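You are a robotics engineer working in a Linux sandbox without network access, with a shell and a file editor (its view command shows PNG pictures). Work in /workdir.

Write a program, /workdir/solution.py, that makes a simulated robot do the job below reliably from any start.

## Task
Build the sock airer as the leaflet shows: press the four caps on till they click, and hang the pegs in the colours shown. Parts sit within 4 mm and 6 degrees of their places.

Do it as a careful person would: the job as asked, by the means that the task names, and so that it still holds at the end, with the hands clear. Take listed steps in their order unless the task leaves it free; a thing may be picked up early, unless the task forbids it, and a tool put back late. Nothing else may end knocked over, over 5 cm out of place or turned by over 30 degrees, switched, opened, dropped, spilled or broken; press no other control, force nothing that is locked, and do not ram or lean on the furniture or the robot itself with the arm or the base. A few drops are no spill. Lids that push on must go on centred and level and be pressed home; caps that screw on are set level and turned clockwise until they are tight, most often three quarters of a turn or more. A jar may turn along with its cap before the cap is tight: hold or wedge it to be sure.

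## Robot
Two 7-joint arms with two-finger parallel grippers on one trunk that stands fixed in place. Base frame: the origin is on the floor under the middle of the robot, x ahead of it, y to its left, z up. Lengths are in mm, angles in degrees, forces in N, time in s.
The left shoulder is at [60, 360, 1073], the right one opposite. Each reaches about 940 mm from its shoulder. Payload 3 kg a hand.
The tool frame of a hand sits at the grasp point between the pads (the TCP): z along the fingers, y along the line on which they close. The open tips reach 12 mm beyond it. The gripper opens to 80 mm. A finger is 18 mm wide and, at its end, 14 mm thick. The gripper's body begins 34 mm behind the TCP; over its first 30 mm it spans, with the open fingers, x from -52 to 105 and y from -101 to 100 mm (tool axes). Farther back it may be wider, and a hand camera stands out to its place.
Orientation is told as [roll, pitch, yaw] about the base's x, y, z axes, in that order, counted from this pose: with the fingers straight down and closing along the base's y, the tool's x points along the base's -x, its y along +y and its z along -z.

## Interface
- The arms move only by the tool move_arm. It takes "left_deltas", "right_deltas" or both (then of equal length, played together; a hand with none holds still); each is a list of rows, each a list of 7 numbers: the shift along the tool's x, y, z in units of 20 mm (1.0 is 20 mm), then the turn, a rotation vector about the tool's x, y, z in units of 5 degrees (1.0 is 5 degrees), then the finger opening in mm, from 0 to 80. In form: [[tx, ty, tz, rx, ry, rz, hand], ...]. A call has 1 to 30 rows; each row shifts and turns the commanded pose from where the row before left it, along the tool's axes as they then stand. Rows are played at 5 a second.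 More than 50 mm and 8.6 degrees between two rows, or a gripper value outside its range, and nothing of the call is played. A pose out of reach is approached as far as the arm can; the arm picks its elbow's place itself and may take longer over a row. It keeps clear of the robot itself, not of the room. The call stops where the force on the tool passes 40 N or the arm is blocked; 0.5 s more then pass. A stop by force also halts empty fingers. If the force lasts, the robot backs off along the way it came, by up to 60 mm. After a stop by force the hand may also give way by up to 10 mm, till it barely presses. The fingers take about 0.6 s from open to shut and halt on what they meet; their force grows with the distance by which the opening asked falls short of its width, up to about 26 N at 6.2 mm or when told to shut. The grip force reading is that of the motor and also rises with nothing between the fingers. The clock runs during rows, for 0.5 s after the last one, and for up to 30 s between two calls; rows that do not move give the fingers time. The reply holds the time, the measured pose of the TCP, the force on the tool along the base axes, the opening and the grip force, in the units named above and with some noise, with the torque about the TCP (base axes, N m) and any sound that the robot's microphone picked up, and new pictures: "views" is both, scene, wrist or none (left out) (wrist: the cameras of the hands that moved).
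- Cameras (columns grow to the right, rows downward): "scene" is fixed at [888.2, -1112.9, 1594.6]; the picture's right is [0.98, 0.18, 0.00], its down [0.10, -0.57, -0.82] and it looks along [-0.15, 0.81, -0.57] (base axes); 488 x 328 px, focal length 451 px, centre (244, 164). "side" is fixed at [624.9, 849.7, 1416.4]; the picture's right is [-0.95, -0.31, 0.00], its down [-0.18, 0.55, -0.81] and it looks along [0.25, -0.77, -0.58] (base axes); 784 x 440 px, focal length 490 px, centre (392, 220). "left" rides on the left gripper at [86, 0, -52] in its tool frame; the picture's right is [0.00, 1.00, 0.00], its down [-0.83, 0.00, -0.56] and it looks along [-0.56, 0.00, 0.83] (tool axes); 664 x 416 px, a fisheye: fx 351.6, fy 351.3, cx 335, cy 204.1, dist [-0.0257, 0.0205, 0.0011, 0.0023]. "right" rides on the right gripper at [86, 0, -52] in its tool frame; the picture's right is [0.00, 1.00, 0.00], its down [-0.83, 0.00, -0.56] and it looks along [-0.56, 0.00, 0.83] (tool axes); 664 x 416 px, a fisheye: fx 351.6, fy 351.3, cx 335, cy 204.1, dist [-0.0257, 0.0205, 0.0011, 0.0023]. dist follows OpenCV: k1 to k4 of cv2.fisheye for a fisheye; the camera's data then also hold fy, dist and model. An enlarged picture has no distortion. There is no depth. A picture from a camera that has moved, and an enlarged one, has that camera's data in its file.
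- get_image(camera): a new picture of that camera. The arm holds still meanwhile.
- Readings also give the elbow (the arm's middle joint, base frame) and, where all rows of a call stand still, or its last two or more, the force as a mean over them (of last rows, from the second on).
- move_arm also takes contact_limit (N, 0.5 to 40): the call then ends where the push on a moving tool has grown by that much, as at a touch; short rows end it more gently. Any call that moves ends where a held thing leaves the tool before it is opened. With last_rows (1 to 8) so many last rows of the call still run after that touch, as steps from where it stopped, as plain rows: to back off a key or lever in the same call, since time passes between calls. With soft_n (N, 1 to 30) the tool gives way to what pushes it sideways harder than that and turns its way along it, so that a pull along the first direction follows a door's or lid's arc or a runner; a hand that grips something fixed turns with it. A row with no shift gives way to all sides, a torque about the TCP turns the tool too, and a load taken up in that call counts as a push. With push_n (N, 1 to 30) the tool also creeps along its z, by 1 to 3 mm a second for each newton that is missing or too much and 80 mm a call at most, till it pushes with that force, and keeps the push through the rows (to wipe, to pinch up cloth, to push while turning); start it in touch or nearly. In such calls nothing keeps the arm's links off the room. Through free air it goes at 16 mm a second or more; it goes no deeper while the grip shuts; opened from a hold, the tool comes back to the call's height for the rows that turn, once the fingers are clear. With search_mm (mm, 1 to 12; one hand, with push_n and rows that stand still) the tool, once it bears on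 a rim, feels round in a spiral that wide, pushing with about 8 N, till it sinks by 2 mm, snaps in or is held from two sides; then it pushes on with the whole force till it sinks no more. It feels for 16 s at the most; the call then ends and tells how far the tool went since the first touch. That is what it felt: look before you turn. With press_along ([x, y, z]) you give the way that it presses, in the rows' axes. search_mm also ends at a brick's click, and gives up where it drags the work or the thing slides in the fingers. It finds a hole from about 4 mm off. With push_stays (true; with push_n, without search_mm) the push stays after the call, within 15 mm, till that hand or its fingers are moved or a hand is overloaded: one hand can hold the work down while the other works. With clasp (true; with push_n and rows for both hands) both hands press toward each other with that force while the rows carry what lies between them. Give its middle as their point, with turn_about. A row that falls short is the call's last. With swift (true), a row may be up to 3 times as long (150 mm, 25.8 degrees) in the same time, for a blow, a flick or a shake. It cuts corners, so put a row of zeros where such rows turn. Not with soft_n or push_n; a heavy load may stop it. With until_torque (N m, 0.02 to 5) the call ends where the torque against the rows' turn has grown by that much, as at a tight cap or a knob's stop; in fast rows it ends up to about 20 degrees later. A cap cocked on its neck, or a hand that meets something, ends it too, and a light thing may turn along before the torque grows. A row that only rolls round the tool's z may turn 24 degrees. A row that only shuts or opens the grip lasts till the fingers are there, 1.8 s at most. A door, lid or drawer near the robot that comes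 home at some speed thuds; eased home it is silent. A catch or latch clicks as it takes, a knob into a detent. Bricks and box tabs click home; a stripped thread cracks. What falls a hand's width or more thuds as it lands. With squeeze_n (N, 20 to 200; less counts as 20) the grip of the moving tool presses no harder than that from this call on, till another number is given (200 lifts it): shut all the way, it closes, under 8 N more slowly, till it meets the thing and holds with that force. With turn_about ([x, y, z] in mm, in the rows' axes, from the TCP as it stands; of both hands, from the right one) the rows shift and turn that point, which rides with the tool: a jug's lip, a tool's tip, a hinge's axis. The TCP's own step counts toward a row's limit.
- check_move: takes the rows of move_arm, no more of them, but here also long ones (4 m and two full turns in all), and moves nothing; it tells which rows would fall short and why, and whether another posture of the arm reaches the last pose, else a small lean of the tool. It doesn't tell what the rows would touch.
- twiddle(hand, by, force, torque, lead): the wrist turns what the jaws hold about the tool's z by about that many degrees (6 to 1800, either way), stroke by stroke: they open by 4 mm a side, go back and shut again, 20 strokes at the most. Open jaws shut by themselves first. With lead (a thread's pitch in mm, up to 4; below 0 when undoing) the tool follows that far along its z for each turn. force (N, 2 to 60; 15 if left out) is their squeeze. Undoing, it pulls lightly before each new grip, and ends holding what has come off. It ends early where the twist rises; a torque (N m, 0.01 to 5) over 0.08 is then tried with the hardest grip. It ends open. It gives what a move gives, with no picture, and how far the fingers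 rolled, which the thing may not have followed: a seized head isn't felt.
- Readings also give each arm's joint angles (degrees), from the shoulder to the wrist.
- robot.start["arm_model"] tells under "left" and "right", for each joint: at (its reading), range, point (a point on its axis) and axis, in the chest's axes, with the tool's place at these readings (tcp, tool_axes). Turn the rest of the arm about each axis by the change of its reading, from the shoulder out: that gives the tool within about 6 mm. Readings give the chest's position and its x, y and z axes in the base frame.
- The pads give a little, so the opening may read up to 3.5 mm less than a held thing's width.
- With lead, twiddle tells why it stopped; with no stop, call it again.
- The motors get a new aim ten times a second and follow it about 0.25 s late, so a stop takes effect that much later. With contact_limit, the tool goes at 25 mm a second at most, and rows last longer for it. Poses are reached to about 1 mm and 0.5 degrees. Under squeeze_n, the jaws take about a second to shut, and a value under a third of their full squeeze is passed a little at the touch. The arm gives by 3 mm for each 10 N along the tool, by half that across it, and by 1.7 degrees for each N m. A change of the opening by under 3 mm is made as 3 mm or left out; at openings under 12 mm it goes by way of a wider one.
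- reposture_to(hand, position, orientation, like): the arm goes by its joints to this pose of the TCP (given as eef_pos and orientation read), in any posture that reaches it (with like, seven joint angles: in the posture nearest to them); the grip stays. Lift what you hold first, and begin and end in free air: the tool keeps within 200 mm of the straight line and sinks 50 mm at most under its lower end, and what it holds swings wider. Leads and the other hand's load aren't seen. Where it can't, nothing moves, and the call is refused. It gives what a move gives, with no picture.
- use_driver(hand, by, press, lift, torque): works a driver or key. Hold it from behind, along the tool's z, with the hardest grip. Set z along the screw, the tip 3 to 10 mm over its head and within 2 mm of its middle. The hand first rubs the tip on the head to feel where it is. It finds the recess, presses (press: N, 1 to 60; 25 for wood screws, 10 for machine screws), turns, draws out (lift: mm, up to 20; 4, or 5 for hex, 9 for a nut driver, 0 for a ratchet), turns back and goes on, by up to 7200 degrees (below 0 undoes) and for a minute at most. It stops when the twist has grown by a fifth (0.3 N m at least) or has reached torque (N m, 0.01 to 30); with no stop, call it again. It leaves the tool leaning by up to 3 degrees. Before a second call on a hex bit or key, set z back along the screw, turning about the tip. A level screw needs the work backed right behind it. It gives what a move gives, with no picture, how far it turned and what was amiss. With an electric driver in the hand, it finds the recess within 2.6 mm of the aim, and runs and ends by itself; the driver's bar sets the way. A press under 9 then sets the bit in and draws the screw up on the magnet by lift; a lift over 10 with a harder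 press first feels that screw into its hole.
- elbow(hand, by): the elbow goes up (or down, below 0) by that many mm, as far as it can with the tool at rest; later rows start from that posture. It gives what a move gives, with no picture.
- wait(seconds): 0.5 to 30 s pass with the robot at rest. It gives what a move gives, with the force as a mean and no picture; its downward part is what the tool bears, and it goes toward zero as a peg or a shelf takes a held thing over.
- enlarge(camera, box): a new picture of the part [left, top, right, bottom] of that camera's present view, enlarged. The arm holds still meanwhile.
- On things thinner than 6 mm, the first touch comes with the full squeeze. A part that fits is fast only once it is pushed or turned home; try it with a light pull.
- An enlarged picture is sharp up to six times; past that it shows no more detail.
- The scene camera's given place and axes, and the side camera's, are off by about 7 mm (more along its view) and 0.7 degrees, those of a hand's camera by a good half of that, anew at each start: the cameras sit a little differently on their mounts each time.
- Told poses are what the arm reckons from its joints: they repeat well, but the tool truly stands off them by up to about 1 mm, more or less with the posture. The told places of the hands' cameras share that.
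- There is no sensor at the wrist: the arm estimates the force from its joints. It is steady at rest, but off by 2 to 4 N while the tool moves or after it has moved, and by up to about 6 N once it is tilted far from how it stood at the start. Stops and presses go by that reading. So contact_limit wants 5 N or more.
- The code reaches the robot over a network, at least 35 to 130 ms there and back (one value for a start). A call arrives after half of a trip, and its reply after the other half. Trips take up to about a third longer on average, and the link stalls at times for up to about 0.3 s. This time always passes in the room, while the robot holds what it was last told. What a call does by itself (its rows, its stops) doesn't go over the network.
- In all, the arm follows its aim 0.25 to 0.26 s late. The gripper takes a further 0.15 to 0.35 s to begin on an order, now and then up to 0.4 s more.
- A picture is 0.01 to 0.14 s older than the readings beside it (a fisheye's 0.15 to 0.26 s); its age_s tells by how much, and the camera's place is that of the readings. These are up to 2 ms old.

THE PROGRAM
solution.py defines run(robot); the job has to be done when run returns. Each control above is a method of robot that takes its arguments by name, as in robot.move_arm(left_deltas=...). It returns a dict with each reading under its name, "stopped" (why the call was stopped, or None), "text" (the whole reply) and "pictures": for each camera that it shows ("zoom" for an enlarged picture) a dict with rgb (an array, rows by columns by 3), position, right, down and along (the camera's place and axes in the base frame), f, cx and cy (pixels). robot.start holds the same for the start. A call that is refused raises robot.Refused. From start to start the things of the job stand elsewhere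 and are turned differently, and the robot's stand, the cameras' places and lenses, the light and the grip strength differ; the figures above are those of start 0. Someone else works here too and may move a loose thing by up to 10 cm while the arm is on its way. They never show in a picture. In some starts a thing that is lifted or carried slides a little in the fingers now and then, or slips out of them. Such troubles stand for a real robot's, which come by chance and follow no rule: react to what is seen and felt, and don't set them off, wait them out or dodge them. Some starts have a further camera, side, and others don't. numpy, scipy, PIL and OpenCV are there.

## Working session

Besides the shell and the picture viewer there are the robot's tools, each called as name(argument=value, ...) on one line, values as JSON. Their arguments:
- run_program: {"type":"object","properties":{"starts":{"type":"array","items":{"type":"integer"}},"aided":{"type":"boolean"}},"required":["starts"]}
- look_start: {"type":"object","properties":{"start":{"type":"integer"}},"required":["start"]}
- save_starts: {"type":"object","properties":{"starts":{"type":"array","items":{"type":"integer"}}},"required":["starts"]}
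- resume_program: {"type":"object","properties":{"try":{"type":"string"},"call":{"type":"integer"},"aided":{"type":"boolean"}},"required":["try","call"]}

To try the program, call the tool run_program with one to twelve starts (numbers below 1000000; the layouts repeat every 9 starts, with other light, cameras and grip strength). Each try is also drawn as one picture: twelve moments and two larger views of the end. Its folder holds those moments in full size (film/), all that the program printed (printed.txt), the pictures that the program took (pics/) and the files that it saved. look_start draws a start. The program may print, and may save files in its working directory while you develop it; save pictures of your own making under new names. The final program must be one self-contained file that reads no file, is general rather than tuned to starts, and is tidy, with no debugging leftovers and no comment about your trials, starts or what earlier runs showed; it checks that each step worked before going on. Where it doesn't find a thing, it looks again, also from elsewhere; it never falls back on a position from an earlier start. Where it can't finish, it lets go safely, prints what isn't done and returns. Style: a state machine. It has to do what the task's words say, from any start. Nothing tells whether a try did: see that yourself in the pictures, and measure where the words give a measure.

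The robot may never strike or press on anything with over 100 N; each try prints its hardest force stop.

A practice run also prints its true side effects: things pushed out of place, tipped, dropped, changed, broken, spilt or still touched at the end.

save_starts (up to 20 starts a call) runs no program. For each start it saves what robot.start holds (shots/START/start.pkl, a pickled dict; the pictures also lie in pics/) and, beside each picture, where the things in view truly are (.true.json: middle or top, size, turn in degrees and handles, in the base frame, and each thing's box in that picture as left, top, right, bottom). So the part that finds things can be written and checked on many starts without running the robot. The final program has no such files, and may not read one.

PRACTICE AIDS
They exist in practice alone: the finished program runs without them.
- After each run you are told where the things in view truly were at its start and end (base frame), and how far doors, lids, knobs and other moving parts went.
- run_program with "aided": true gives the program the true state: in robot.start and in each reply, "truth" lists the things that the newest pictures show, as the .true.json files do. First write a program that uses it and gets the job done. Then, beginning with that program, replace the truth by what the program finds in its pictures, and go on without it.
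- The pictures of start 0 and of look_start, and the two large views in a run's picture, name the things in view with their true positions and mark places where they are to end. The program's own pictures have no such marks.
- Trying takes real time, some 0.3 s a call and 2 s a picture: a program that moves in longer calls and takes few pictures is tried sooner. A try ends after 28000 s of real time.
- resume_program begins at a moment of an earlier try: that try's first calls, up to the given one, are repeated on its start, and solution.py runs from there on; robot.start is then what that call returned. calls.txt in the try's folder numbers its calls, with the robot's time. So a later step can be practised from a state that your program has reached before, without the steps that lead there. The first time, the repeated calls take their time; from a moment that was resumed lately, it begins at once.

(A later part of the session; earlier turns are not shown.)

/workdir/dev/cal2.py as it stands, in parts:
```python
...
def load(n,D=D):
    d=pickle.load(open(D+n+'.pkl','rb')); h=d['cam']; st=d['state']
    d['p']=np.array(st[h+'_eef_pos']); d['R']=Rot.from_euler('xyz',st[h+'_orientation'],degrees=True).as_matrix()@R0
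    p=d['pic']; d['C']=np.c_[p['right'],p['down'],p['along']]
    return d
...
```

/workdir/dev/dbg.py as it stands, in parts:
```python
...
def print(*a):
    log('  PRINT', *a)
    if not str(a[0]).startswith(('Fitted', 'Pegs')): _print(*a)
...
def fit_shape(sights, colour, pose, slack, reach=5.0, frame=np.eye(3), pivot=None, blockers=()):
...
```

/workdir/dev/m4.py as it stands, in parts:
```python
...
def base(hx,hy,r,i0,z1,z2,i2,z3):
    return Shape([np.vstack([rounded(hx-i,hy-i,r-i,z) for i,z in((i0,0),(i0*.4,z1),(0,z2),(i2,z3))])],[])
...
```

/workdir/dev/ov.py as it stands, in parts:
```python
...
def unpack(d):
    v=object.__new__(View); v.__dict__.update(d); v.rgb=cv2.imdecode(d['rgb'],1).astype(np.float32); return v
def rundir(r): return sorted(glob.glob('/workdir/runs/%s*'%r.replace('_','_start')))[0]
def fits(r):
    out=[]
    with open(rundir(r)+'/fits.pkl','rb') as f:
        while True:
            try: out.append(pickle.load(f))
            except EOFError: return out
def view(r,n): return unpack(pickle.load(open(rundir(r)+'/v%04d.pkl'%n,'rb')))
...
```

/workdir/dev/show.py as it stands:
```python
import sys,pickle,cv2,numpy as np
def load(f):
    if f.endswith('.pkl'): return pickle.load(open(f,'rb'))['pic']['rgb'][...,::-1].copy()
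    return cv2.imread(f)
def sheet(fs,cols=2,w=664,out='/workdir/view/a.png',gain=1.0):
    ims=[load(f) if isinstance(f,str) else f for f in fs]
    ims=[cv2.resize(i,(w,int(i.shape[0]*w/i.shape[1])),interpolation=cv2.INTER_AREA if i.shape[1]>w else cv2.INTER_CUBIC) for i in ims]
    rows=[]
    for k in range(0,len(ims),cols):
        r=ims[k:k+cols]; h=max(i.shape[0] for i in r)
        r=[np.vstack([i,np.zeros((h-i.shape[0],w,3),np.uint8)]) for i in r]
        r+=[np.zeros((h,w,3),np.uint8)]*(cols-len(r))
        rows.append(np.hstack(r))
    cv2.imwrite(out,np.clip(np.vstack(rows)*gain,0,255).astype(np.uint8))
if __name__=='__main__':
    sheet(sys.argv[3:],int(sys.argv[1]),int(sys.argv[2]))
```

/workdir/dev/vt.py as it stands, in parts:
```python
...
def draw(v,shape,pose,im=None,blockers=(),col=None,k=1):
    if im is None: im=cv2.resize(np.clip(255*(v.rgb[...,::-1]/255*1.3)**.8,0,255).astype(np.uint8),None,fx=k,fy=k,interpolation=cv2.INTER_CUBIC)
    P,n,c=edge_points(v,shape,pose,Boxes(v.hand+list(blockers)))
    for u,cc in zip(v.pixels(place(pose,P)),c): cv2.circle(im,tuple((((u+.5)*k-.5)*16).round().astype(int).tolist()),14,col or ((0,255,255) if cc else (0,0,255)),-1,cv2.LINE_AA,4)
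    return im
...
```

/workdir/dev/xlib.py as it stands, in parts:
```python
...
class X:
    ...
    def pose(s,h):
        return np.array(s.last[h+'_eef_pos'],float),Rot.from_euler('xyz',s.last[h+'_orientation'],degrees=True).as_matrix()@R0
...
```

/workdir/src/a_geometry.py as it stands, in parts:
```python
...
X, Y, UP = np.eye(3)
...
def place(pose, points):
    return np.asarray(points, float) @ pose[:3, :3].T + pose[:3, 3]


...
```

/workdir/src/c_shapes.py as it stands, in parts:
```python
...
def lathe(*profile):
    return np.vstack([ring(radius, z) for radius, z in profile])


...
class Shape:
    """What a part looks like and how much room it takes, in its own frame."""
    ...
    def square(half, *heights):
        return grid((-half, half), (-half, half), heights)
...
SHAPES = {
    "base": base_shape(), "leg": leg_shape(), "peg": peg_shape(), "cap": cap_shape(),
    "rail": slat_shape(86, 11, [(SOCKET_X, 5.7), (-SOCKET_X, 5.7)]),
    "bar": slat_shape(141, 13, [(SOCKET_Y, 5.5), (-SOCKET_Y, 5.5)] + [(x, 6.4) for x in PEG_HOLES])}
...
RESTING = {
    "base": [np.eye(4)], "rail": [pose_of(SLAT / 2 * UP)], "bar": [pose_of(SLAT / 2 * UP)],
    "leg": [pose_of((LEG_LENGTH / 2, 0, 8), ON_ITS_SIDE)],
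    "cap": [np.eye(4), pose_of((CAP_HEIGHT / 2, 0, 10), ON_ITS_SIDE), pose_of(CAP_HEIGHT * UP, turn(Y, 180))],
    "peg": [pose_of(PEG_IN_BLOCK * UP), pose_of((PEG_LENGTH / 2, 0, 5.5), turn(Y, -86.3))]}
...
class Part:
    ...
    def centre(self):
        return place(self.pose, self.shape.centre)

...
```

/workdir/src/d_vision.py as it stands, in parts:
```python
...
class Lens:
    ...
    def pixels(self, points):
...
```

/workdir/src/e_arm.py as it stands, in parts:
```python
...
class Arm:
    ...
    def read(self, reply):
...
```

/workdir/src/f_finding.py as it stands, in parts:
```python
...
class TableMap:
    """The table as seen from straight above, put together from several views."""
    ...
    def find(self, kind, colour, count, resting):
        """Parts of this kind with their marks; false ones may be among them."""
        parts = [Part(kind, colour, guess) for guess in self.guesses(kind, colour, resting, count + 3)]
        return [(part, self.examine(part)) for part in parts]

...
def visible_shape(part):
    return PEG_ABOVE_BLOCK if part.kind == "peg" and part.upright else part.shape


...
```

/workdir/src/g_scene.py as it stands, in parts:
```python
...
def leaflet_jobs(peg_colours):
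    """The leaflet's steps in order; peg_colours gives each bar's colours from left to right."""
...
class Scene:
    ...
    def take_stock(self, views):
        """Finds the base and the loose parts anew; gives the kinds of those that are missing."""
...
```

```bash
cd /workdir; cat src/i_builder.py; cat dev/dbg.py dev/mk.py dev/ld.py dev/lg.sh
```

```text
# --------------------------------------------------------------------------
# The state machine
# --------------------------------------------------------------------------

SITE = flat_pose(688, 3, TABLE, 0)        # with the base here, the arms reach every seat
LOOKOUTS = ((630, 310, 1030, 15), (660, 180, 1060, -15))
ASIDE = ((0, 0), (40, -150), (40, 150), (90, 40))
SEATED = {"leg": (2, 2, 0.5, 1.5, 1.5, 1), "rail": (3, 3, 3, 1, 2, 1.5), "bar": (3, 3, 3, 1, 2, 1.5),
          "cap": (1.5, 1.5, 3, 1, 1, 0.01), "peg": (1.5, 1.5, 3, 2, 2, 0.01)}
PLAY = {"leg": (4, 4, 0.01, 1, 1, 1), "rail": (4, 4, 0.01, 0.01, 0.01, 2), "bar": (4, 4, 0.01, 0.01, 0.01, 2)}
MOST_SETBACKS = 10       # in a row, with no part fitted in between


class State(Enum):
    LOOK_ROUND = auto()
    READ_LEAFLET = auto()
    TAKE_STOCK = auto()
    CHOOSE = auto()
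    MOVE_BASE = auto()
    SIGHT_PINS = auto()
    REACH = auto()
    GRASP = auto()
    LAY_DOWN = auto()
    ALIGN = auto()
    INSERT = auto()
    PRESS = auto()
    RELEASE = auto()
    VERIFY = auto()
    TAMP = auto()
    RECOVER = auto()
    INSPECT = auto()
    FINISH = auto()
    DONE = auto()


class Builder:
    """Each state is the method of the same name, which gives the next state."""

    def __init__(self, robot):
        self.robot = robot
        self.arms = [Arm(robot, "right"), Arm(robot, "left")]
        self.scene = Scene()
        self.planner = Planner(self.scene, self.arms)
        self.views, self.stale = [], True
        self.transfer = self.failed = None
        self.setbacks = self.searches = self.tries = 0

    def run(self, state=State.LOOK_ROUND):
        while state is not State.DONE:
            try:
                state = getattr(self, state.name.lower())()
            except (Trouble, self.robot.Refused) as trouble:
                print(f"Setback in {state.name}: {trouble}")
                self.setbacks, self.failed = self.setbacks + 1, state
                state = State.RECOVER if self.setbacks < MOST_SETBACKS else State.FINISH

    def travel(self, arm, target, opening=None):
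        for other in self.arms:
            if other is not arm:
                self.park(other)
        arm.go(*self.planner.route(arm, target), rest=2, opening=opening)

    def park(self, arm):
        if not arm.parked:
            arm.go(*self.planner.route(arm, arm.parking))

    def go_to_lookout(self, arm, lookout, opening):
        (x, y, z, lean), (dx, dy) = lookout, ASIDE[self.searches % len(ASIDE)]
        self.travel(arm, pose_of((x + dx, arm.side * (y + dy), z), hand_axes(0, lean)), opening)

    # ---- finding out how things stand

    def look_round(self):
        self.views = []
        for arm in self.arms:
            self.go_to_lookout(arm, LOOKOUTS[0], 80)
            if not arm.calibrated:
                arm.calibrate()
            down = arm.look()
            arm.table_tone = down.table_tone = commonest_tone(down)
            self.go_to_lookout(arm, LOOKOUTS[1], 80)
            self.views += [down, arm.look()]
        return State.TAKE_STOCK if self.scene.jobs else State.READ_LEAFLET

    def read_leaflet(self):
        for arm, view in zip(self.arms[::-1], self.views[::-2]):
            for window in plan_windows(view):
                self.go_to_lookout(arm, LOOKOUTS[1], 80)
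                colours = read_plan(arm.enlarge(window))
                if colours:
                    print("Pegs from left to right:", colours)
                    self.scene.jobs = leaflet_jobs(colours)
                    return State.TAKE_STOCK
        self.searches += 1
        raise Trouble("the leaflet's plan is not to be seen")

    def take_stock(self):
        self.searches += 1
        missing = self.scene.take_stock(self.views)
        if missing and self.searches < len(ASIDE):
            print("Looking again for:", missing)
            return State.LOOK_ROUND
        self.stale, self.searches = False, 0
        return State.CHOOSE

    def choose(self):
        if self.stale:
            return State.LOOK_ROUND
        scene = self.scene
        job = next((job for job in scene.jobs if not job.done), None)
        if job is None:
            return State.INSPECT
        if not scene.fitted:
            off_site = np.abs(scene.base.pose - SITE)[:2, 3].max() > 14 or apart(scene.base.pose, SITE)[1] > 6
            self.transfer = self.planner.clearing(SITE) if off_site else self.planner.unwedging()
            if self.transfer or off_site:
                return State.REACH if self.transfer else State.MOVE_BASE
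        parts = scene.parts_for(job)
        if not parts:
            raise Trouble(f"there is no part for the {job.name}")
        self.transfer = self.planner.direct(job, parts) or self.planner.relay(job, parts)
        if not self.transfer:
            raise Trouble(f"no hand can fetch the {job.name}")
        return State.SIGHT_PINS if self.transfer.job and job.kind in ("rail", "bar") else State.REACH

    def find_base(self, view, reach, pivot=None):
        base = self.scene.base
        fit = fit_shape([(view, base.shape)], base.colour, base.pose, FLAT, reach, pivot=pivot,
                        blockers=self.scene.boxes(base))
        if not fit.good(0.45):
            raise Trouble("the base is not where it was")
        self.scene.move_base(fit.pose)

    def move_base(self):
        choice = self.planner.hook(SITE)
        if not choice:
            raise Trouble("no hand can draw the base near")
        (arm, hook, outward), base = choice, self.scene.base
        self.travel(arm, raised(base.pose @ hook, 80), 80)
        self.find_base(arm.look(), 7)
        arm.go(raised(base.pose @ hook, 25))
        if arm.feel(base.pose @ hook)["stopped"]:
            raise Trouble("the fingers met something over the base")
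        hooked = shifted(hook, (HOOK_GAP + 2) * outward)
        arm.go(base.pose @ hooked, SITE @ hooked, step=10)
        self.scene.move_base(SITE)
        arm.go(SITE @ hook, raised(SITE @ hook, 80), step=16, rest=2)
        self.find_base(arm.look(), 16)
        return State.CHOOSE

    def find_fitted(self, job, view, pivot):
        """Sees where a part that is already on really stands, round that point."""
        part = job.part
        fit = fit_shape([(view, part.shape)], part.colour, part.pose, PLAY[part.kind], 6, pivot=pivot,
                        blockers=self.scene.boxes(part))
        if not fit.good(0.45):
            raise Trouble(f"the {job.name} is not where it was")
        part.pose = fit.pose

    def sight_pins(self):
        """A slat in the hand hides the pins that it goes on, so they are looked at first."""
        job = self.transfer.job
        for support in job.on:
            pin = self.scene.pin(job, support.part)
            arm, tool = self.planner.viewpoint(pin, 150, [self.transfer.arm], self.scene.boxes(support.part))
            self.travel(arm, tool)
            self.find_fitted(support, arm.look(), pin)
        return State.REACH

    # ---- fetching a part

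    def reach(self):
        transfer = self.transfer
        arm, part = transfer.arm, transfer.part
        self.travel(arm, transfer.pick @ BACKED_OFF, transfer.first_opening)
        fit = refit(part, arm.look(), 7, self.scene.boxes(part))
        if not fit.good():
            raise Trouble(f"the {part.kind} is not where it was")
        part.pose = fit.pose
        return State.GRASP

    def grasp(self):
        transfer = self.transfer
        arm, part, pick = transfer.arm, transfer.part, transfer.pick
        arm.go(pick @ pose_of(-25 * UP), step=14)
        if arm.feel(pick)["stopped"]:
            raise Trouble(f"the fingers met something beside the {part.kind}")
        arm.settle(pick)
        arm.grip(0)
        if not arm.holds(part.shape.width):
            raise Trouble(f"the fingers missed the {part.kind}")
        transfer.origin = part.pose = part.pose @ transfer.first_twist
        arm.load, arm.hold = part, inverse(arm.pose) @ part.pose
        arm.go(raised(arm.pose, LIFT[part.kind]), step=14)
        self.tries = 0
        return State.ALIGN if transfer.job else State.LAY_DOWN

    def lay_down(self):
        transfer = self.transfer
        arm, part = transfer.arm, transfer.part
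        down = transfer.spot @ transfer.last_twist @ inverse(arm.hold)
        self.travel(arm, raised(down, LIFT[part.kind]))
        arm.feel(raised(down, -0.5))
        self.let_go(arm, transfer.last_opening)
        part.pose = transfer.spot
        return State.CHOOSE

    def let_go(self, arm, opening):
        arm.load = None
        arm.grip(opening)
        arm.go(arm.pose @ BACKED_OFF, step=14, rest=2)

    # ---- fitting it

    def seat_pose(self, height=0.0):
        """The tool's pose with the held part that high above its seat."""
        transfer = self.transfer
        return raised(self.scene.goal(transfer.job) @ transfer.last_twist @ inverse(transfer.arm.hold), height)

    def find_support(self, view):
        job = self.transfer.job
        seat = self.scene.goal(job)[:3, 3]
        if job.kind == "leg":
            self.find_base(view, 6, seat)
        elif job.kind in ("cap", "peg"):
            self.find_fitted(job.on[0], view, np.r_[seat[:2], job.on[0].part.centre[2]])

    def align(self):
        arm, part = self.transfer.arm, self.transfer.part
        hover = SINK[part.kind] + HOVER
        self.travel(arm, self.seat_pose(hover))
        for _ in range(3):
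            view = arm.look()
            arm.find_load(view, self.scene.boxes(part))
            self.find_support(view)
            shift, angle = apart(arm.pose, self.seat_pose(hover))
            if shift < 2.5 and angle < 2:
                return State.INSERT
            arm.go(self.seat_pose(hover), step=8, rest=2)
        raise Trouble(f"the {part.kind} cannot be lined up")

    def insert(self):
        arm, part = self.transfer.arm, self.transfer.part
        seat, mouth = self.seat_pose(), self.seat_pose(SINK[part.kind] + 5)
        arm.clicked = False
        arm.go(mouth, step=8)
        arm.settle(mouth)
        arm.feel(raised(seat, -1), limit=12 + 4 * self.tries, step=3)
        if part.kind == "cap":
            return State.PRESS
        if arm.pose[2, 3] < seat[2, 3] + 2.5:
            return State.RELEASE
        self.tries += 1
        arm.go(self.seat_pose(SINK[part.kind] + HOVER), step=8)
        if self.tries > 2:
            raise Trouble(f"the {part.kind} does not go in")
        return State.ALIGN

    def press(self):
        self.transfer.arm.press((13, 22))
        return State.RELEASE

    def release(self):
        transfer = self.transfer
        self.scene.loose.remove(transfer.part)
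        transfer.job.part = transfer.part
        transfer.part.pose = self.scene.goal(transfer.job)
        self.let_go(transfer.arm, transfer.last_opening)
        return State.VERIFY

    def is_seated(self, job, view):
        part, goal = job.part, self.scene.goal(job)
        fit = fit_shape([(view, part.shape)], part.colour, goal, SEATED[part.kind], 5, blockers=self.scene.boxes(part))
        shift, angle = apart(fit.pose, goal)
        return fit.good(0.45, 12) and shift < 5 and angle < 4

    def verify(self):
        job, arm = self.transfer.job, self.transfer.arm
        if not self.is_seated(job, arm.look()):
            job.part = None
            raise Trouble(f"the {job.name} is not in its place")
        if job.kind == "cap" and not arm.clicked:
            return State.TAMP
        job.done, self.setbacks = True, 0
        print("Fitted the", job.name)
        return State.CHOOSE

    def tamp(self):
        """Presses on a cap that has not clicked with the tips of the shut fingers."""
        arm, cap = self.transfer.arm, self.transfer.part
        axes = arm.pose[:3, :3]
        edge = (FINGER_HALF * np.clip(-axes[2, 0] / 0.05, -1, 1), 0, TIP)
        touch = pose_of(place(cap.pose, CAP_HEIGHT * UP), axes) @ pose_of(np.negative(edge))
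        arm.grip(0)
        arm.go(raised(touch, 10), step=10)
        arm.settle(raised(touch, 8))
        arm.press((20, 30))
        arm.go(raised(touch, 10), step=10)
        arm.go(self.seat_pose() @ BACKED_OFF, step=14, rest=4, opening=self.transfer.last_opening)
        if not arm.clicked:
            self.transfer.job.part = None
            raise Trouble("the cap does not click")
        return State.VERIFY

    # ---- setbacks, and the end

    def recover(self):
        transfer = self.transfer
        if transfer and transfer.arm.load:
            arm = transfer.arm
            if not arm.holds(arm.load.shape.width):
                if transfer.job and apart(arm.pose, self.seat_pose())[0] < SINK[transfer.job.kind] + HOVER + 10:
                    return State.RELEASE
            elif self.failed is not State.LAY_DOWN:
                self.stale = True
                transfer.job, transfer.spot = None, transfer.origin
                transfer.last_twist, transfer.last_opening = np.eye(4), transfer.first_opening
                return State.LAY_DOWN
        self.stale = True
        for arm in self.arms:
            self.get_clear(arm)
        return State.CHOOSE

    def get_clear(self, arm):
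        """Sets down what the hand still holds, and draws it back from whatever it is close to."""
        if arm.load and arm.holds(arm.load.shape.width):
            arm.follow([raised(arm.pose, TABLE - arm.load.skin[:, 2].min())], contact_limit=6, step=5)
        arm.load = None
        if arm.asked == 0:
            arm.grip(arm.opening + 12)
        if hand_room(arm.pose, arm.opening, Boxes(self.scene.boxes())) < 10:
            arm.follow([arm.pose @ BACKED_OFF], step=14)

    def inspect(self):
        """Looks the finished airer over, and closely at any part that seems amiss."""
        scene = self.scene
        arm, tool = self.planner.viewpoint(place(scene.base.pose, 200 * UP), 230, self.arms, [], (0, 180))
        self.travel(arm, tool, 80)
        view = arm.look()
        for job in [job for job in scene.jobs if job.kind in ("bar", "cap", "peg") and not self.is_seated(job, view)]:
            top = place(job.part.pose, job.part.shape.corners[:, 2].max() * UP)
            arm, tool = self.planner.viewpoint(top, 130, self.arms, scene.boxes(job.part))
            self.travel(arm, tool, 80)
            if not self.is_seated(job, arm.look()):
                job.part, job.done = None, False
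                raise Trouble(f"the {job.name} is no longer in its place")
        return State.FINISH

    def finish(self):
        for step, arm in itertools.product((self.get_clear, self.park), self.arms):
            try:
                step(arm)
            except (Trouble, self.robot.Refused) as trouble:
                print("While clearing the hands:", trouble)
        undone = [job.name for job in self.scene.jobs if not job.done] if self.scene.jobs else ["whole airer"]
        print("Not done: " + ", ".join(undone) if undone else "The airer is built.")
        return State.DONE


def run(robot):
    Builder(robot).run()
# ---- development logging
import pickle, time, sys, base64
np.set_printoptions(precision=1, suppress=True, linewidth=200)
LOG = open('log.txt', 'w')
_print = print
def log(*a):
    _print(*a, file=LOG, flush=True)
def print(*a):
    log('  PRINT', *a)
    if not str(a[0]).startswith(('Fitted', 'Pegs')): _print(*a)
class Spy:
    def __init__(s, robot): s.r = robot; s.n = 0; s.t = 0; s.Refused = robot.Refused; s.start = robot.start; s.truth = []; s.state = ''; s.best = s.troubles = 0
    def __getattr__(s, name):
        f = getattr(s.r, name)
        def call(**k):
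            s.n += 1
            r = f(**k); s.t = r.get('time', s.t)
            if r.get('truth') and r.get('pictures'):
                s.truth = r['truth']
                with open('truth.pkl', 'ab') as out: pickle.dump((s.n, s.t, s.truth), out)
            if name == 'move_arm':
                h = 'left' if 'left_deltas' in k else 'right'
                extra = [l for l in r['text'].split('\n') if not l.startswith(('left_', 'right_', 'time', 'chest', 'left j', 'right j', 'stops so', 'truth'))]
                o = k.get('contact_limit', '')
                if o or r['stopped'] or r.get('heard') or r[h + '_grip_width'] < 1:
                    log('   #%d t=%.0f' % (s.n, s.t), h[0], o, r[h + '_eef_pos'], 'F', r[h + '_ft_force'], 'w', r[h + '_grip_width'], 'STOP' if 'as much as was asked' in str(r['stopped']) else 'STOPPED ' + r['stopped'][:150] if r['stopped'] else '', 'HEARD ' + r['heard'] if r.get('heard') else '')
            return r
        return call
_fit = fit_shape
def shape_name(shape):
    return next((k for k, v in SHAPES.items() if v is shape), 'peg_above' if shape is PEG_ABOVE_BLOCK else 'other')
def pack(v):
    d = dict(v.__dict__); d['rgb'] = cv2.imencode('.png', v.rgb.astype(np.uint8))[1]; return d
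def fit_shape(sights, colour, pose, slack, reach=5.0, frame=np.eye(3), pivot=None, blockers=()):
    f = _fit(sights, colour, pose, slack, reach, frame, pivot, blockers)
    SPY.best = max(SPY.best, f.support) if SPY.state == 'align' and frame[0, 0] != 1 else 0
    if SPY.state not in ('take_stock', 'look_round') and colour:
        v, shape = sights[0]; c = shape.centre if pivot is None else place(inverse(pose), pivot); kind = shape_name(shape)
        at = place(f.pose, shape.centre if kind != 'peg_above' else SHAPES['peg'].centre)
        T = [t for t in SPY.truth if kind[:3] in t['name'].split()[-1]]
        e = min((at - t['centre'] for t in T), key=np.linalg.norm, default=None)
        if not hasattr(v, 'number'):
            v.number = SPY.n; pickle.dump(pack(v), open('v%04d.pkl' % SPY.n, 'wb'))
        with open('fits.pkl', 'ab') as out:
            pickle.dump(dict(n=v.number, state=SPY.state, kind=kind, colour=colour, pose=pose, slack=slack, reach=reach, frame=frame, pivot=pivot, blockers=list(blockers), fit=(f.pose, f.support, f.seen)), out)
        if not (SPY.state == 'align' and frame[0, 0] != 1): log('   fit #%d %s %.2f/%d' % (v.number, kind, f.support, f.seen), 'moved', place(f.pose, c) - place(pose, c), Rotation.from_matrix(f.pose[:3, :3] @ pose[:3, :3].T).as_rotvec(degrees=True), '' if e is None or np.linalg.norm(e) > 30 else 'err %s' % e)
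    return f
_find_load = Arm.find_load
def find_load(a, view, blockers):
    h = a.hold; n = SPY.fits = 0; t = time.process_time()
    _find_load(a, view, blockers)
    d = a.hold @ inverse(h); at = a.load.centre
    T = [t for t in SPY.truth if a.load.kind[:3] in t['name'].split()[-1]]
    e = min((at - t['centre'] for t in T), key=np.linalg.norm, default=None)
    log('   load #%d %s best %.2f' % (SPY.n, a.load.kind, SPY.best), 'slid', d[:3, 3], Rotation.from_matrix(d[:3, :3]).as_rotvec(degrees=True), '' if e is None or np.linalg.norm(e) > 30 else 'err %s' % e, 'cpu %.1f' % (time.process_time() - t))
    SPY.best = 0
Arm.find_load = find_load
def dump_state(B):
    keep = B.robot, B.views; B.robot = None; B.views = []
    for a in B.arms: a.robot = None
    def plain(o, memo):
        if id(o) in memo: return memo[id(o)]
        if isinstance(o, State): return {'__s': o.name}
        if isinstance(o, (list, tuple)): return type(o)(plain(x, memo) for x in o)
        if type(o).__name__ in ('Builder', 'Arm', 'Kinematics', 'Scene', 'Part', 'Job', 'Transfer', 'Planner'):
            d = memo[id(o)] = {'__c': type(o).__name__}
            for k, v in o.__dict__.items(): d[k] = plain(v, memo)
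            return d
        return o
    pickle.dump(plain(B, {}), open('s%04d.pkl' % SPY.n, 'wb'))
    B.robot, B.views = keep
    for a in B.arms: a.robot = B.robot
def load_state(data):
    def build(o, memo):
        if id(o) in memo: return memo[id(o)]
        if isinstance(o, (list, tuple)): return type(o)(build(x, memo) for x in o)
        if isinstance(o, dict) and '__s' in o: return State[o['__s']]
        if isinstance(o, dict) and '__c' in o:
            x = memo[id(o)] = object.__new__(globals()[o['__c']])
            for k, v in o.items():
                if k != '__c': x.__dict__[k] = build(v, memo)
            return x
        return o
    return build(data, {})
class Halt(BaseException): pass
def traced(name):
    f = getattr(Builder, name)
    def g(B):
        SPY.state = name; t = time.process_time()
        if name in ('choose', 'recover', 'align', 'reach'): dump_state(B)
        if name == 'choose' and sum(j.done for j in B.scene.jobs) >= STOP_AFTER: raise Halt
        if name == 'take_stock': pickle.dump([pack(v) for v in B.views], open('round%04d.pkl' % SPY.n, 'wb')); dump_state(B)
        log('%s #%d t=%.0f' % (name.upper(), SPY.n, SPY.t))
        try: r = f(B)
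        except Trouble as e:
            log('  TROUBLE', e)
            SPY.troubles += 1
            if SPY.troubles >= STOP_SETBACKS: print('halt', name, e); raise Halt
            raise
        if name == 'take_stock': log('  STOCK', dict(Counter(p.kind for p in B.scene.loose)), 'base', B.scene.base.pose[:2, 3], round(heading(B.scene.base.pose[:3, 0])), 'cpu %.0f' % (time.process_time() - t))
        if name == 'choose' and B.transfer and r.name in ('REACH', 'SIGHT_PINS'):
            T = B.transfer; e = (B.scene.goal(T.job) if T.job else T.spot) @ T.last_twist @ T.grasp
            d = lambda p: '(%d,%d) y%d l%d' % (*p[:2, 3], heading(-p[:3, 0]), np.degrees(np.arcsin(p[2, 0])))
            log('  PLAN %s %s %s -> %s %s m%d o%d/%d cpu %.0fs' % (T.arm.name, T.part.kind, d(T.pick), T.job.name if T.job else 'SPOT', d(e), T.mark, T.first_opening, T.last_opening, time.process_time() - t))
        return r
    setattr(Builder, name, g)
for _s in State:
    if _s is not State.DONE: traced(_s.name.lower())
STOP_AFTER, STOP_SETBACKS, RESUME = 99, 99, None
def FIXUP(B):
    J = B.scene.jobs

def run(robot):
    global SPY
    SPY = Spy(robot)
    try:
        if RESUME:
            B = load_state(pickle.loads(base64.b64decode(RESUME[1]))); B.robot = SPY; SPY.n = RESUME[0]
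            for a in B.arms: a.robot = SPY
            B.setbacks = 0
            FIXUP(B)
            B.run(State[RESUME[2]])
        else:
            Builder(SPY).run()
    except Halt:
        print('halted at', SPY.n)
    except Exception:
        import traceback; log(traceback.format_exc()); _print('CRASH', traceback.format_exc()[-250:])
    import resource
    log('END t=%.0f calls %d cpu %.0f rss %d' % (SPY.t, SPY.n, time.process_time(), resource.getrusage(resource.RUSAGE_SELF).ru_maxrss / 1024))
"""mk.py STOP_AFTER STOP_SETBACKS [run call STATE]"""
import sys,ld,base64,glob
s=ld.source()+'\n\n'+open('/workdir/dev/dbg.py').read()
s+='\nSTOP_AFTER, STOP_SETBACKS = %s, %s\n'%tuple(sys.argv[1:3])
if len(sys.argv)>3:
    f=glob.glob('/workdir/runs/%s*/s%04d.pkl'%(sys.argv[3].replace('_','_start'),int(sys.argv[4])))[0]
    s+='RESUME = (%s, %r, %r)\n'%(sys.argv[4],base64.b64encode(open(f,'rb').read()),sys.argv[5])
open('/workdir/solution.py','w').write(s)
import glob,sys
def source(upto='zzz'):
    return ''.join(open(f).read() for f in sorted(glob.glob('/workdir/src/*.py')) if f.split('/')[-1]<upto)
if __name__=='__main__':
    s=source()
    for extra in sys.argv[1:]: s+='\n\n'+open(extra).read()
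    open('/workdir/solution.py','w').write(s)
#!/bin/bash
# lg.sh run_start [width] : compact log
f=$(ls -d /workdir/runs/${1/_/_start}* | head -1)/log.txt
sed -e "s/  */ /g; s/\[ /[/g" $f | grep -v -E "^(REACH|GRASP|LAY_DOWN|RELEASE|VERIFY|INSERT|CHOOSE)| PRINT Fitted" | cut -c1-${2:-200}
```

```bash
cd /workdir/dev; cat ov.py multi.py t4.py | head -70; ./lg.sh 017_5 170 | sed -n 1,400p | grep -n -A14 -E "PLAN .* (far left cap|far right leg)" | head -60
```

```text
"""ov.py run cols width n... : overlays of the fits in these pictures"""
exec(open('/workdir/dev/vt.py').read())
import glob
def unpack(d):
    v=object.__new__(View); v.__dict__.update(d); v.rgb=cv2.imdecode(d['rgb'],1).astype(np.float32); return v
def rundir(r): return sorted(glob.glob('/workdir/runs/%s*'%r.replace('_','_start')))[0]
def fits(r):
    out=[]
    with open(rundir(r)+'/fits.pkl','rb') as f:
        while True:
            try: out.append(pickle.load(f))
            except EOFError: return out
def view(r,n): return unpack(pickle.load(open(rundir(r)+'/v%04d.pkl'%n,'rb')))
def truths(r):
    out={}
    with open(rundir(r)+'/truth.pkl','rb') as f:
        while True:
            try: n,t,T=pickle.load(f); out[n]=T
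            except EOFError: return out
def shape_of(f): return SHAPES.get(f['kind'],PEG_ABOVE_BLOCK)
def again(r,f,v=None): return fit_shape([(v or view(r,f['n']),shape_of(f))],f['colour'],f['pose'],f['slack'],f['reach'],f['frame'],f['pivot'],f['blockers'])
def overlay(r,n,k=2):
    v=view(r,n); im=None; best={}
    for f in fits(r):
        if f['n']==n and f['fit'][1]>=best.get(f['kind'],{'fit':(0,-1)})['fit'][1]: best[f['kind']]=f
    for f in best.values(): im=draw(v,shape_of(f),f['fit'][0],im,f['blockers'],k=k)
    im=im[::-1,::-1].copy(); cv2.putText(im,'%d %s '%(n,f['state'])+' '.join('%s %.2f'%(a,f['fit'][1]) for a,f in best.items()),(10,40),0,1.3,(0,255,0),2)
    return im
if __name__=='__main__':
    sheet([overlay(sys.argv[1],int(n)) for n in sys.argv[4:]],int(sys.argv[2]),int(sys.argv[3]))
"""multi.py cols width run:n[:x0,y0,x1,y1] ..."""
exec(open('/workdir/dev/ov.py').read().split("if __name__")[0])
ims=[]; W=int(sys.argv[2])
for a in sys.argv[3:]:
    p=a.split(':'); x0,y0,x1,y1=map(int,p[2].split(',')) if len(p)>2 else (0,0,664,416)
    k=max(2,int(np.ceil(W/(x1-x0)))); ims.append(overlay(p[0],int(p[1]),k)[y0*k:y1*k,x0*k:x1*k])
sheet(ims,int(sys.argv[1]),W)
exec(open('/workdir/dev/ov.py').read().split("if __name__")[0])
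f=[f for f in fits('017_2') if f['n']==472 and f['kind']=='peg'][0]; v=view('017_2',472)
u=v.pixels(f['pose'][:3,3]); T=v.tone_image()
for d in ((6,8),(0,5),(20,0),(-20,0),(0,-6)): t=T[int(u[1]+d[1]),int(u[0]+d[0])]; print(d,t,likeness(t,'yellow'))
for r in ('017_2','017_4','017_5','017_6','017_7'):
    TR=truths(r); last=None
    for f in fits(r):
        if f['kind']=='base' and f['state']=='align':
            v=view(r,f['n']); piv=f['pivot']; loc=place(inverse(f['pose']),piv)
            legs=[np.array(t['centre']) for n in TR if n>f['n'] for t in TR[n] if 'leg' in t['name'] and abs(t['centre'][2]-852)<2 and np.linalg.norm(np.array(t['centre'])[:2]-piv[:2])<20]
            true=legs[0] if legs else np.array([614,-131,0])
            d=unit((piv-v.eye)*(1,1,0)); fr=np.c_[d,np.cross(UP,d),UP]; top=piv+30*UP; loc=place(inverse(f['pose']),top)
            out=[]
            for sl in (None,FLAT,(5,5,2,.01,.01,2),(5,5,2,1,1,2),(.01,5,2,1,1,2)):
                ft=Fit(f['pose']) if sl is None else fit_shape([(v,SHAPES['base'])],'teal',f['pose'],sl,4,fr,top,f['blockers'])
                e=(place(ft.pose,loc)-true)@fr; out.append('%5.1f %4.1f z%4.1f s%.2f'%(e[0],e[1],place(ft.pose,loc)[2]-top[2],ft.support))
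            print(r,f['n'],' | '.join(out))
21: PLAN left leg (788,500) y-150 l39 -> far right leg (750,-129) y0 l-49 m59 o28/28 cpu 2s
22- fit #67 leg 0.98/190 moved [-0.4 -0.7 0. ] [0. -0. -0.] err [0.6 -0.7 0. ]
23- #69 t=139 l 8.0 [787.4, 499.3, 756.6] F [1.2, 1.0, 0.5] w 28.5 
24-ALIGN #74 t=144
25- load #76 leg best 0.95 slid [-0.5 0.1 -0.7] [-0.2 0.2 0.1] err [0.7 -0.1 1.1] cpu 0.1
26- fit #76 base 0.82/160 moved [1.7 -0.4 -0. ] [0. -0. -0.2] err [1.5 0.4 -0.1]
27- #81 t=157 l 12 [752.0, -130.4, 831.6] F [1.3, 1.1, 0.9] w 15.4 
28- fit #84 leg 0.98/148 moved [0.3 0.3 0. ] [-0.1 -0. -0.1] err [1.2 0.4 0. ]
29- PLAN left leg (840,377) y6 l-9 -> SPOT (805,441) y-90 l-10 m59 o28/28 cpu 1s
30- fit #86 leg 0.91/200 moved [-0.1 -0.8 0. ] [0. 0. 0.1] err [-0.9 -0.5 0. ]
31- #88 t=170 l 8.0 [840.6, 376.8, 755.0] F [-0.2, 0.1, -0.8] w 28.5 
32- #92 t=179 l 8.0 [804.3, 440.4, 754.9] F [1.2, -1.5, 0.7] w 15.4 
33- PLAN left leg (805,441) y-90 l39 -> near right leg (614,-120) y-90 l-49 m61 o28/28 cpu 0s
34- fit #96 leg 0.97/190 moved [-0.6 -0.3 0. ] [0. -0. 0.2] err [0.4 0.7 0. ]
35- #98 t=188 l 8.0 [804.4, 440.2, 756.0] F [0.6, -0.9, -0.6] w 28.5 
--
119: PLAN right cap (720,-368) y-179 l30 -> far left cap (759,125) y-164 l29 m60 o32/32 cpu 1s
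120- fit #274 cap 1.00/41 moved [-0.2 -0.4 0. ] [0. -0. 0.] 
121- #276 t=488 r 8.0 [720.3, -370.2, 758.2] F [-0.8, 1.0, 0.0] w 32.3 
122-ALIGN #281 t=493
123- load #283 cap best 0.85 slid [0.3 -0.3 -0.6] [0.3 3. 0.1] cpu 0.6
124- fit #283 bar 0.80/367 moved [0.3 -0.5 0. ] [-0. -0. -0.3] err [-0.7 -1.2 -0. ]
125- load #285 cap best 0.88 slid [0.1 -0. 0. ] [0. -0.4 0. ] cpu 0.0
126- fit #285 bar 0.77/383 moved [-0. -0.1 0. ] [-0. -0. 0.] err [-0.8 -1.2 0. ]
127- #290 t=506 r 12 [760.1, 124.5, 962.7] F [-0.1, 1.1, 3.5] w 18.9 
128-PRESS #290 t=506
129- #291 t=508 r 13 [759.7, 125.1, 961.3] F [0.1, 1.2, 0.5] w 18.9 STOP HEARD snap
130- fit #294 cap 1.00/42 moved [-0.2 0.5 -0.3] [0.2 -0.3 0. ] 
131- PLAN right cap (655,-269) y-165 l0 -> far right cap (758,-131) y149 l0 m62 o32/32 cpu 1s
132- fit #296 cap 1.00/46 moved [-0.9 -0.1 0. ] [0. -0. 0.] 
133- #298 t=520 r 8.0 [654.4, -268.9, 755.0] F [-0.3, -0.3, -0.4] w 32.0 
```

View /workdir/start0/pics/000_side.png

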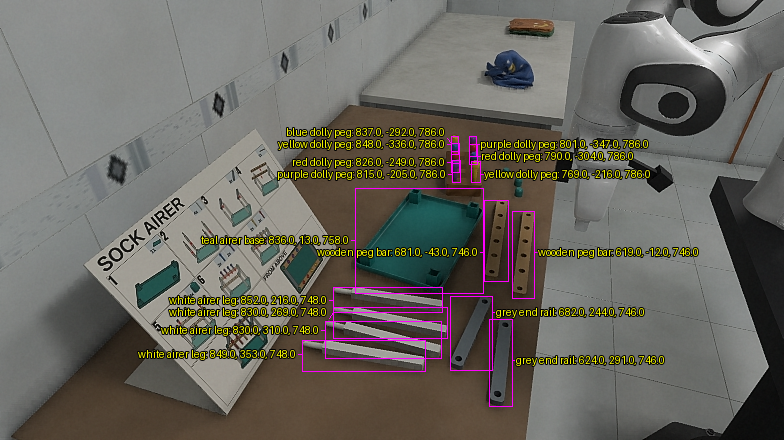

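```bash
cd /workdir/dev; python3 - <<'E'
exec(open('/workdir/dev/ov.py').read().split("if __name__")[0])
ims=[]
for r in ('017_2','017_5'):
    F=[f for f in fits(r) if f['kind']=='peg' and f['state']=='align']
    ns=sorted(set(f['n'] for f in F)); print(r,ns)
    for n in (ns[-6:-1:2]+[472] if r=='017_2' else ns[1:9:2]):
        f=[f for f in F if f['n']==n][0]; v=view(r,n); u=v.pixels(place(f['pose'],[0,0,25])).astype(int)
        ims.append(cv2.resize(v.rgb[max(u[1]-70,0):u[1]+70,u[0]-50:u[0]+50].astype(np.uint8),None,fx=3,fy=3,interpolation=cv2.INTER_CUBIC)[::-1,::-1])
sheet(ims,4,300)
E
```

```text
017_2 [374, 376, 378, 394, 408, 425, 441, 457, 472, 474, 482, 487]
017_5 [360, 362, 378, 386, 388, 390, 409, 425, 442, 458, 475, 491, 493]
```

View /workdir/view/a.png

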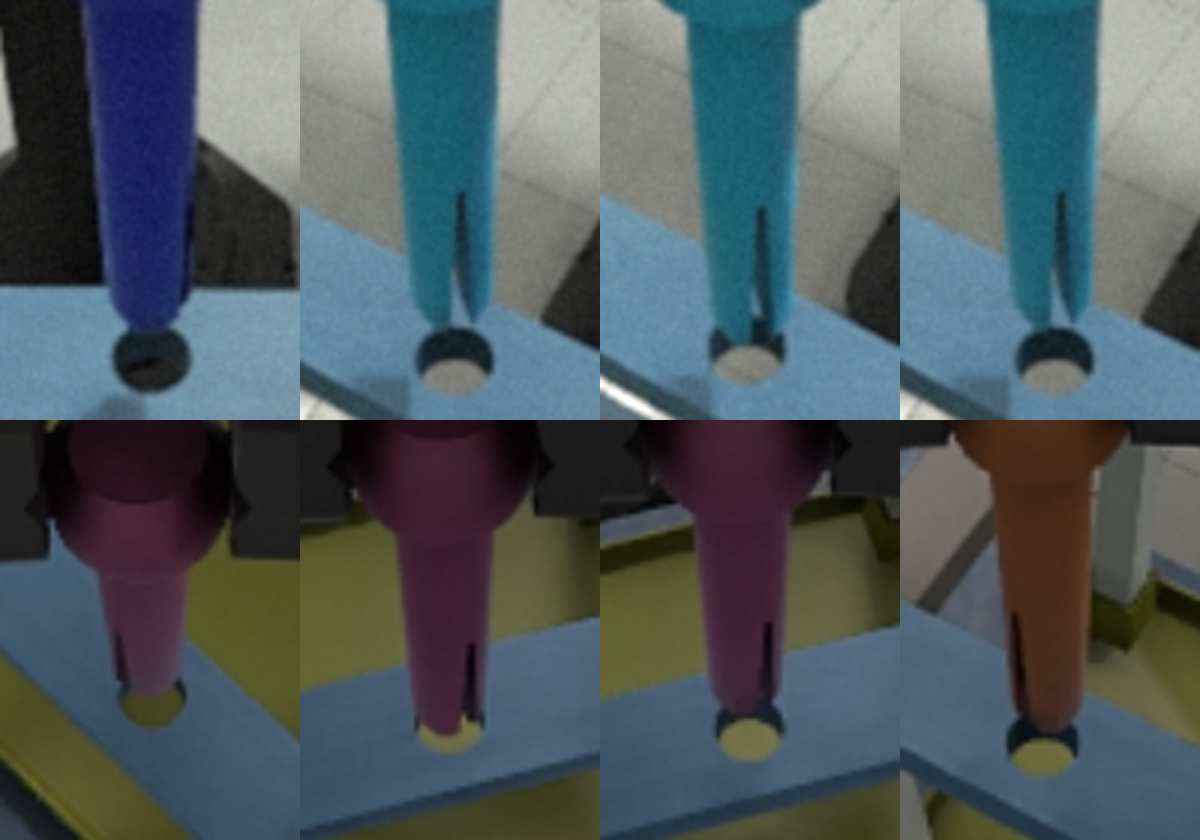

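```bash
cd /workdir/dev; cat > t5.py <<'E'
exec(open('/workdir/dev/ov.py').read().split("if __name__")[0])
cases=[]
for r in ('017_2','017_5','016_0','015_0','014_0'):
    try: A=fits(r)
    except Exception: continue
    prev=None
    for f in A:
        if f['kind']=='peg' and f['state']=='align' and prev['state']=='reach': cases.append((r,f,view(r,f['n'])))
        prev=f
print(len(cases))
def model(tip,neck=67,L=83):
    return Shape([lathe(*tip,(5.9,neck)),lathe((8.8,neck),(10,neck+2),(10,L-4.6),(7,L))],SHAPES['peg'].boxes)
for name,m in dict(old=model(((3,0),(5.9,6))),a=model(((3,-.7),(5.9,6))),b=model(((3,-.7),(4.8,3),(5.9,9))),c=model(((3.2,-1),(5.0,3),(5.9,8))),d=model(((3,-1),(5.9,7))),e=model(((3,-1),(5.9,5))),f=model(((3.6,-1),(5.9,5)))).items():
    out=[];S=[]
    for r,f,v in cases:
        ft=fit_shape([(v,m)],f['colour'],f['pose'],f['slack'],f['reach'],f['frame'],f['pivot'],f['blockers'])
        ahead=np.cross(f['frame'][:,1],UP)
        out.append((ft.pose[:3,3]-f['pose'][:3,3])@ahead); S.append(ft.support)
    print(name,np.round(out,1),'rms %.2f supp %.3f'%(np.sqrt(np.mean(np.square(out))),np.mean(S)))
E
python3 t5.py
```

```text
23
old [ 3.1  0.1  0.9  0.2 -2.  -0.4  2.2  0.4  2.9  0.3 -0.4  0.1 -1.  -1.7 -1.7  0.6 -1.8 -0.6  0.8 -2.1  0.5 -1.4 -1.1] rms 1.45 supp 0.898
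a [ 3.1  0.1  0.9  0.2 -1.9 -0.6  0.2  0.4  2.9 -0.1 -0.4 -0.6 -1.  -1.5 -1.6  0.6 -1.3 -0.6 -0.1 -1.9  0.5 -1.1 -1. ] rms 1.28 supp 0.904
b [ 0.   0.  -0.5 -0.4 -2.  -0.6 -0.8  0.   2.8 -1.3 -0.2 -0.8 -1.9 -1.4 -1.5  0.1 -1.4 -0.8 -0.7 -1.8 -0.7 -0.9 -0.9] rms 1.17 supp 0.912
c [ 1.3  0.1  0.2 -0.  -1.6 -0.3 -0.5  0.3  3.  -1.   0.  -0.4 -1.9 -1.1 -1.3  0.3 -0.9 -0.4 -0.3 -1.5 -0.5 -0.6 -0.6] rms 1.07 supp 0.911
d [ 3.1 -0.3  0.1 -0.3 -1.8 -1.  -0.1  0.1  2.7 -1.1 -0.9 -1.  -1.2 -1.2 -1.7  0.3 -1.1 -1.1 -0.7 -1.9 -0.1 -1.2 -1. ] rms 1.31 supp 0.910
e [ 3.2  0.4  1.2  0.8 -1.4  0.1  1.   0.7  3.1  0.6  0.1 -0.2 -1.4 -1.3 -1.3  0.9 -0.9 -0.1  0.3 -1.5  1.  -0.7 -0.6] rms 1.26 supp 0.902
f [ 3.2  0.4  1.1  0.8 -1.1  0.1  0.4  0.7  3.2  0.3  0.   0.1 -1.4 -0.6 -1.1  0.9 -0.4 -0.   0.2 -0.9  0.9 -0.2 -0.3] rms 1.15 supp 0.906
```

```bash
cd /workdir/dev; cat t2.py; ./lg.sh 017_6 170 | head -20; ls ../runs/017_start6*/ | grep -E "round|^s0" | head; cat vt.py
```

```text
exec(open('/workdir/dev/ov.py').read().split("if __name__")[0])
import resource,time
V=[unpack(d) for d in pickle.load(open(glob.glob('/workdir/runs/010_start0/round*.pkl')[0],'rb'))]
print(resource.getrusage(resource.RUSAGE_SELF).ru_maxrss/1024)
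S=Scene(); S.jobs=leaflet_jobs({'far':('purple','purple','blue','blue'),'near':('red','red','yellow','yellow')}); t=time.time()
print(S.take_stock(V),time.time()-t,resource.getrusage(resource.RUSAGE_SELF).ru_maxrss/1024)
LOOK_ROUND #0 t=0
READ_LEAFLET #18 t=26
TAKE_STOCK #20 t=27
 STOCK {'rail': 2, 'peg': 8, 'leg': 4, 'cap': 3, 'bar': 2} base [852.9 -10. ] -9 cpu 6
LOOK_ROUND #20 t=27
TAKE_STOCK #30 t=52
 STOCK {'rail': 2, 'peg': 7, 'cap': 4, 'leg': 3, 'bar': 2} base [853.3 -9.7] -9 cpu 5
LOOK_ROUND #30 t=52
TAKE_STOCK #40 t=73
 STOCK {'peg': 8, 'rail': 2, 'leg': 4, 'cap': 4, 'bar': 2} base [853.4 -9.9] -8 cpu 6
 PLAN right cap (604,-164) y-30 l0 -> SPOT (630,-245) y-45 l0 m62 o32/32 cpu 4s
 fit #43 cap 0.92/51 moved [0.8 -0. 0. ] [-0. 0. -0.] 
 #45 t=93 r 8.0 [605.7, -164.6, 755.2] F [-0.3, 0.5, 1.7] w 31.6 
 #49 t=99 r 8.0 [631.2, -244.5, 755.1] F [-0.6, -0.6, 1.0] w 18.4 
 PLAN right bar (636,21) y86 l0 -> SPOT (770,-525) y0 l0 m61 o38/38 cpu 1s
 fit #53 bar 0.99/472 moved [1.6 -0.6 -0. ] [-0. 0. -0.1] err [-0.1 -0.3 -0. ]
 #55 t=111 r 8.0 [638.1, 19.8, 753.1] F [-2.0, 0.4, 2.4] w 37.6 
 #62 t=122 r 8.0 [770.6, -524.7, 753.1] F [-0.3, 0.7, 2.8] w 25.2 
 PLAN right bar (691,-7) y92 l0 -> SPOT (770,-595) y0 l0 m62 o38/38 cpu 1s
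 fit #66 bar 0.97/471 moved [1.8 -0.2 -0. ] [-0. -0. -0.1] err [-0.2 -0.7 -0. ]
round0020.pkl
round0030.pkl
round0040.pkl
s0020.pkl
s0030.pkl
s0040.pkl
s0051.pkl
s0064.pkl
s0077.pkl
s0084.pkl
import ld,pickle,sys
exec(ld.source())
from show import sheet
np.set_printoptions(precision=2,suppress=True,linewidth=200)
def told(p): return pose_of(p['position'],Rotation.from_matrix(np.c_[p['right'],p['down'],p['along']]).as_matrix())
def epose(e): return pose_of(e[:3],Rotation.from_rotvec(np.radians(e[3:6])).as_matrix())
def loadv(f,e=np.zeros(6),tone=(.2,-.25,4.3)):
    d=pickle.load(open(f,'rb')); h=d['cam']; st=d['state']
    tool=pose_of(st[h+'_eef_pos'],Rotation.from_euler('xyz',st[h+'_orientation'],degrees=True).as_matrix()@FINGERS_DOWN)
    cam=told(d['pic']); cam[:3,3]=place(tool,(86,0,-52))
    if isinstance(e,np.ndarray) and e.ndim==1:
        M=pose_of((86,0,-52),np.array([[0,1,0],[-.827,0,-.562],[-.562,0,.827]]).T); e=M@epose(e)@inverse(M)
    v=View(d['pic'],tool@e@inverse(tool)@cam,np.array(tone),placed_boxes(tool,hand_boxes(st[h+'_grip_width']))); v.tool=tool; v.state=st; v.opening=st[h+'_grip_width']
    return v
def draw(v,shape,pose,im=None,blockers=(),col=None,k=1):
    if im is None: im=cv2.resize(np.clip(255*(v.rgb[...,::-1]/255*1.3)**.8,0,255).astype(np.uint8),None,fx=k,fy=k,interpolation=cv2.INTER_CUBIC)
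    P,n,c=edge_points(v,shape,pose,Boxes(v.hand+list(blockers)))
    for u,cc in zip(v.pixels(place(pose,P)),c): cv2.circle(im,tuple((((u+.5)*k-.5)*16).round().astype(int).tolist()),14,col or ((0,255,255) if cc else (0,0,255)),-1,cv2.LINE_AA,4)
    return im
FLAT=(10,10,.01,.01,.01,5)
```

```bash
cd /workdir/dev; cat > t6.py <<'E'
"""t6.py run:round ... : marks of the candidates in a survey"""
exec(open('/workdir/dev/ov.py').read().split("if __name__")[0])
ims=[]
for a in sys.argv[1:]:
    r,n=a.split(':'); V=[unpack(d) for d in pickle.load(open(rundir(r)+'/round%04d.pkl'%int(n),'rb'))]
    S=Scene(); S.jobs=leaflet_jobs({'far':('purple','purple','blue','blue'),'near':('red','red','yellow','yellow')})
    print(a,S.take_stock(V)); T=TableMap(V,S.base.boxes)
    for kind,col,cnt in (('cap','teal',4),('leg','white',4),('peg','red',2)):
        print(' ',kind,[(p.centre[:2].round().astype(int).tolist(),round(m,2)) for p,m in T.find(kind,col,cnt,RESTING[kind][0]) if m>.3])
    for v in V:
        im=None
        for p in S.loose+[S.base]: im=draw(v,visible_shape(p),p.pose,im)
        ims.append(im[::-1,::-1])
sheet(ims,2,664)
E
python3 t6.py 017_6:20 017_6:30
```

```text
017_6:20 [('cap', 'teal')]
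  cap [([694, -355], np.float64(0.84)), ([647, -341], np.float64(0.49)), ([712, -275], np.float64(0.84)), ([605, -165], np.float64(0.83)), ([1079, 439], np.float64(0.35))]
  leg [([809, 315], np.float64(0.67)), ([815, 315], np.float64(0.86)), ([854, 273], np.float64(0.67)), ([863, 273], np.float64(0.85)), ([824, 204], np.float64(0.7)), ([829, 204], np.float64(0.88)), ([816, 388], np.float64(0.62)), ([822, 387], np.float64(0.83)), ([1025, -713], np.float64(0.38)), ([1022, -713], np.float64(0.39))]
  peg [([846, -312], np.float64(0.76)), ([787, -339], np.float64(0.91))]
017_6:30 [('leg', 'white'), ('peg', 'red')]
  cap [([604, -165], np.float64(0.85)), ([645, -341], np.float64(0.88)), ([712, -274], np.float64(0.88)), ([694, -355], np.float64(0.89)), ([1073, 454], np.float64(0.48))]
  leg [([825, 204], np.float64(0.68)), ([830, 205], np.float64(0.89)), ([855, 274], np.float64(0.62)), ([863, 273], np.float64(0.83)), ([809, 315], np.float64(0.6)), ([817, 316], np.float64(0.8)), ([733, -673], np.float64(0.32)), ([1041, 197], np.float64(0.32)), ([1042, 195], np.float64(0.33)), ([728, -657], np.float64(0.62)), ([724, -657], np.float64(0.58))]
  peg [([787, -339], np.float64(0.85)), ([846, -312], np.float64(0.49))]
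```

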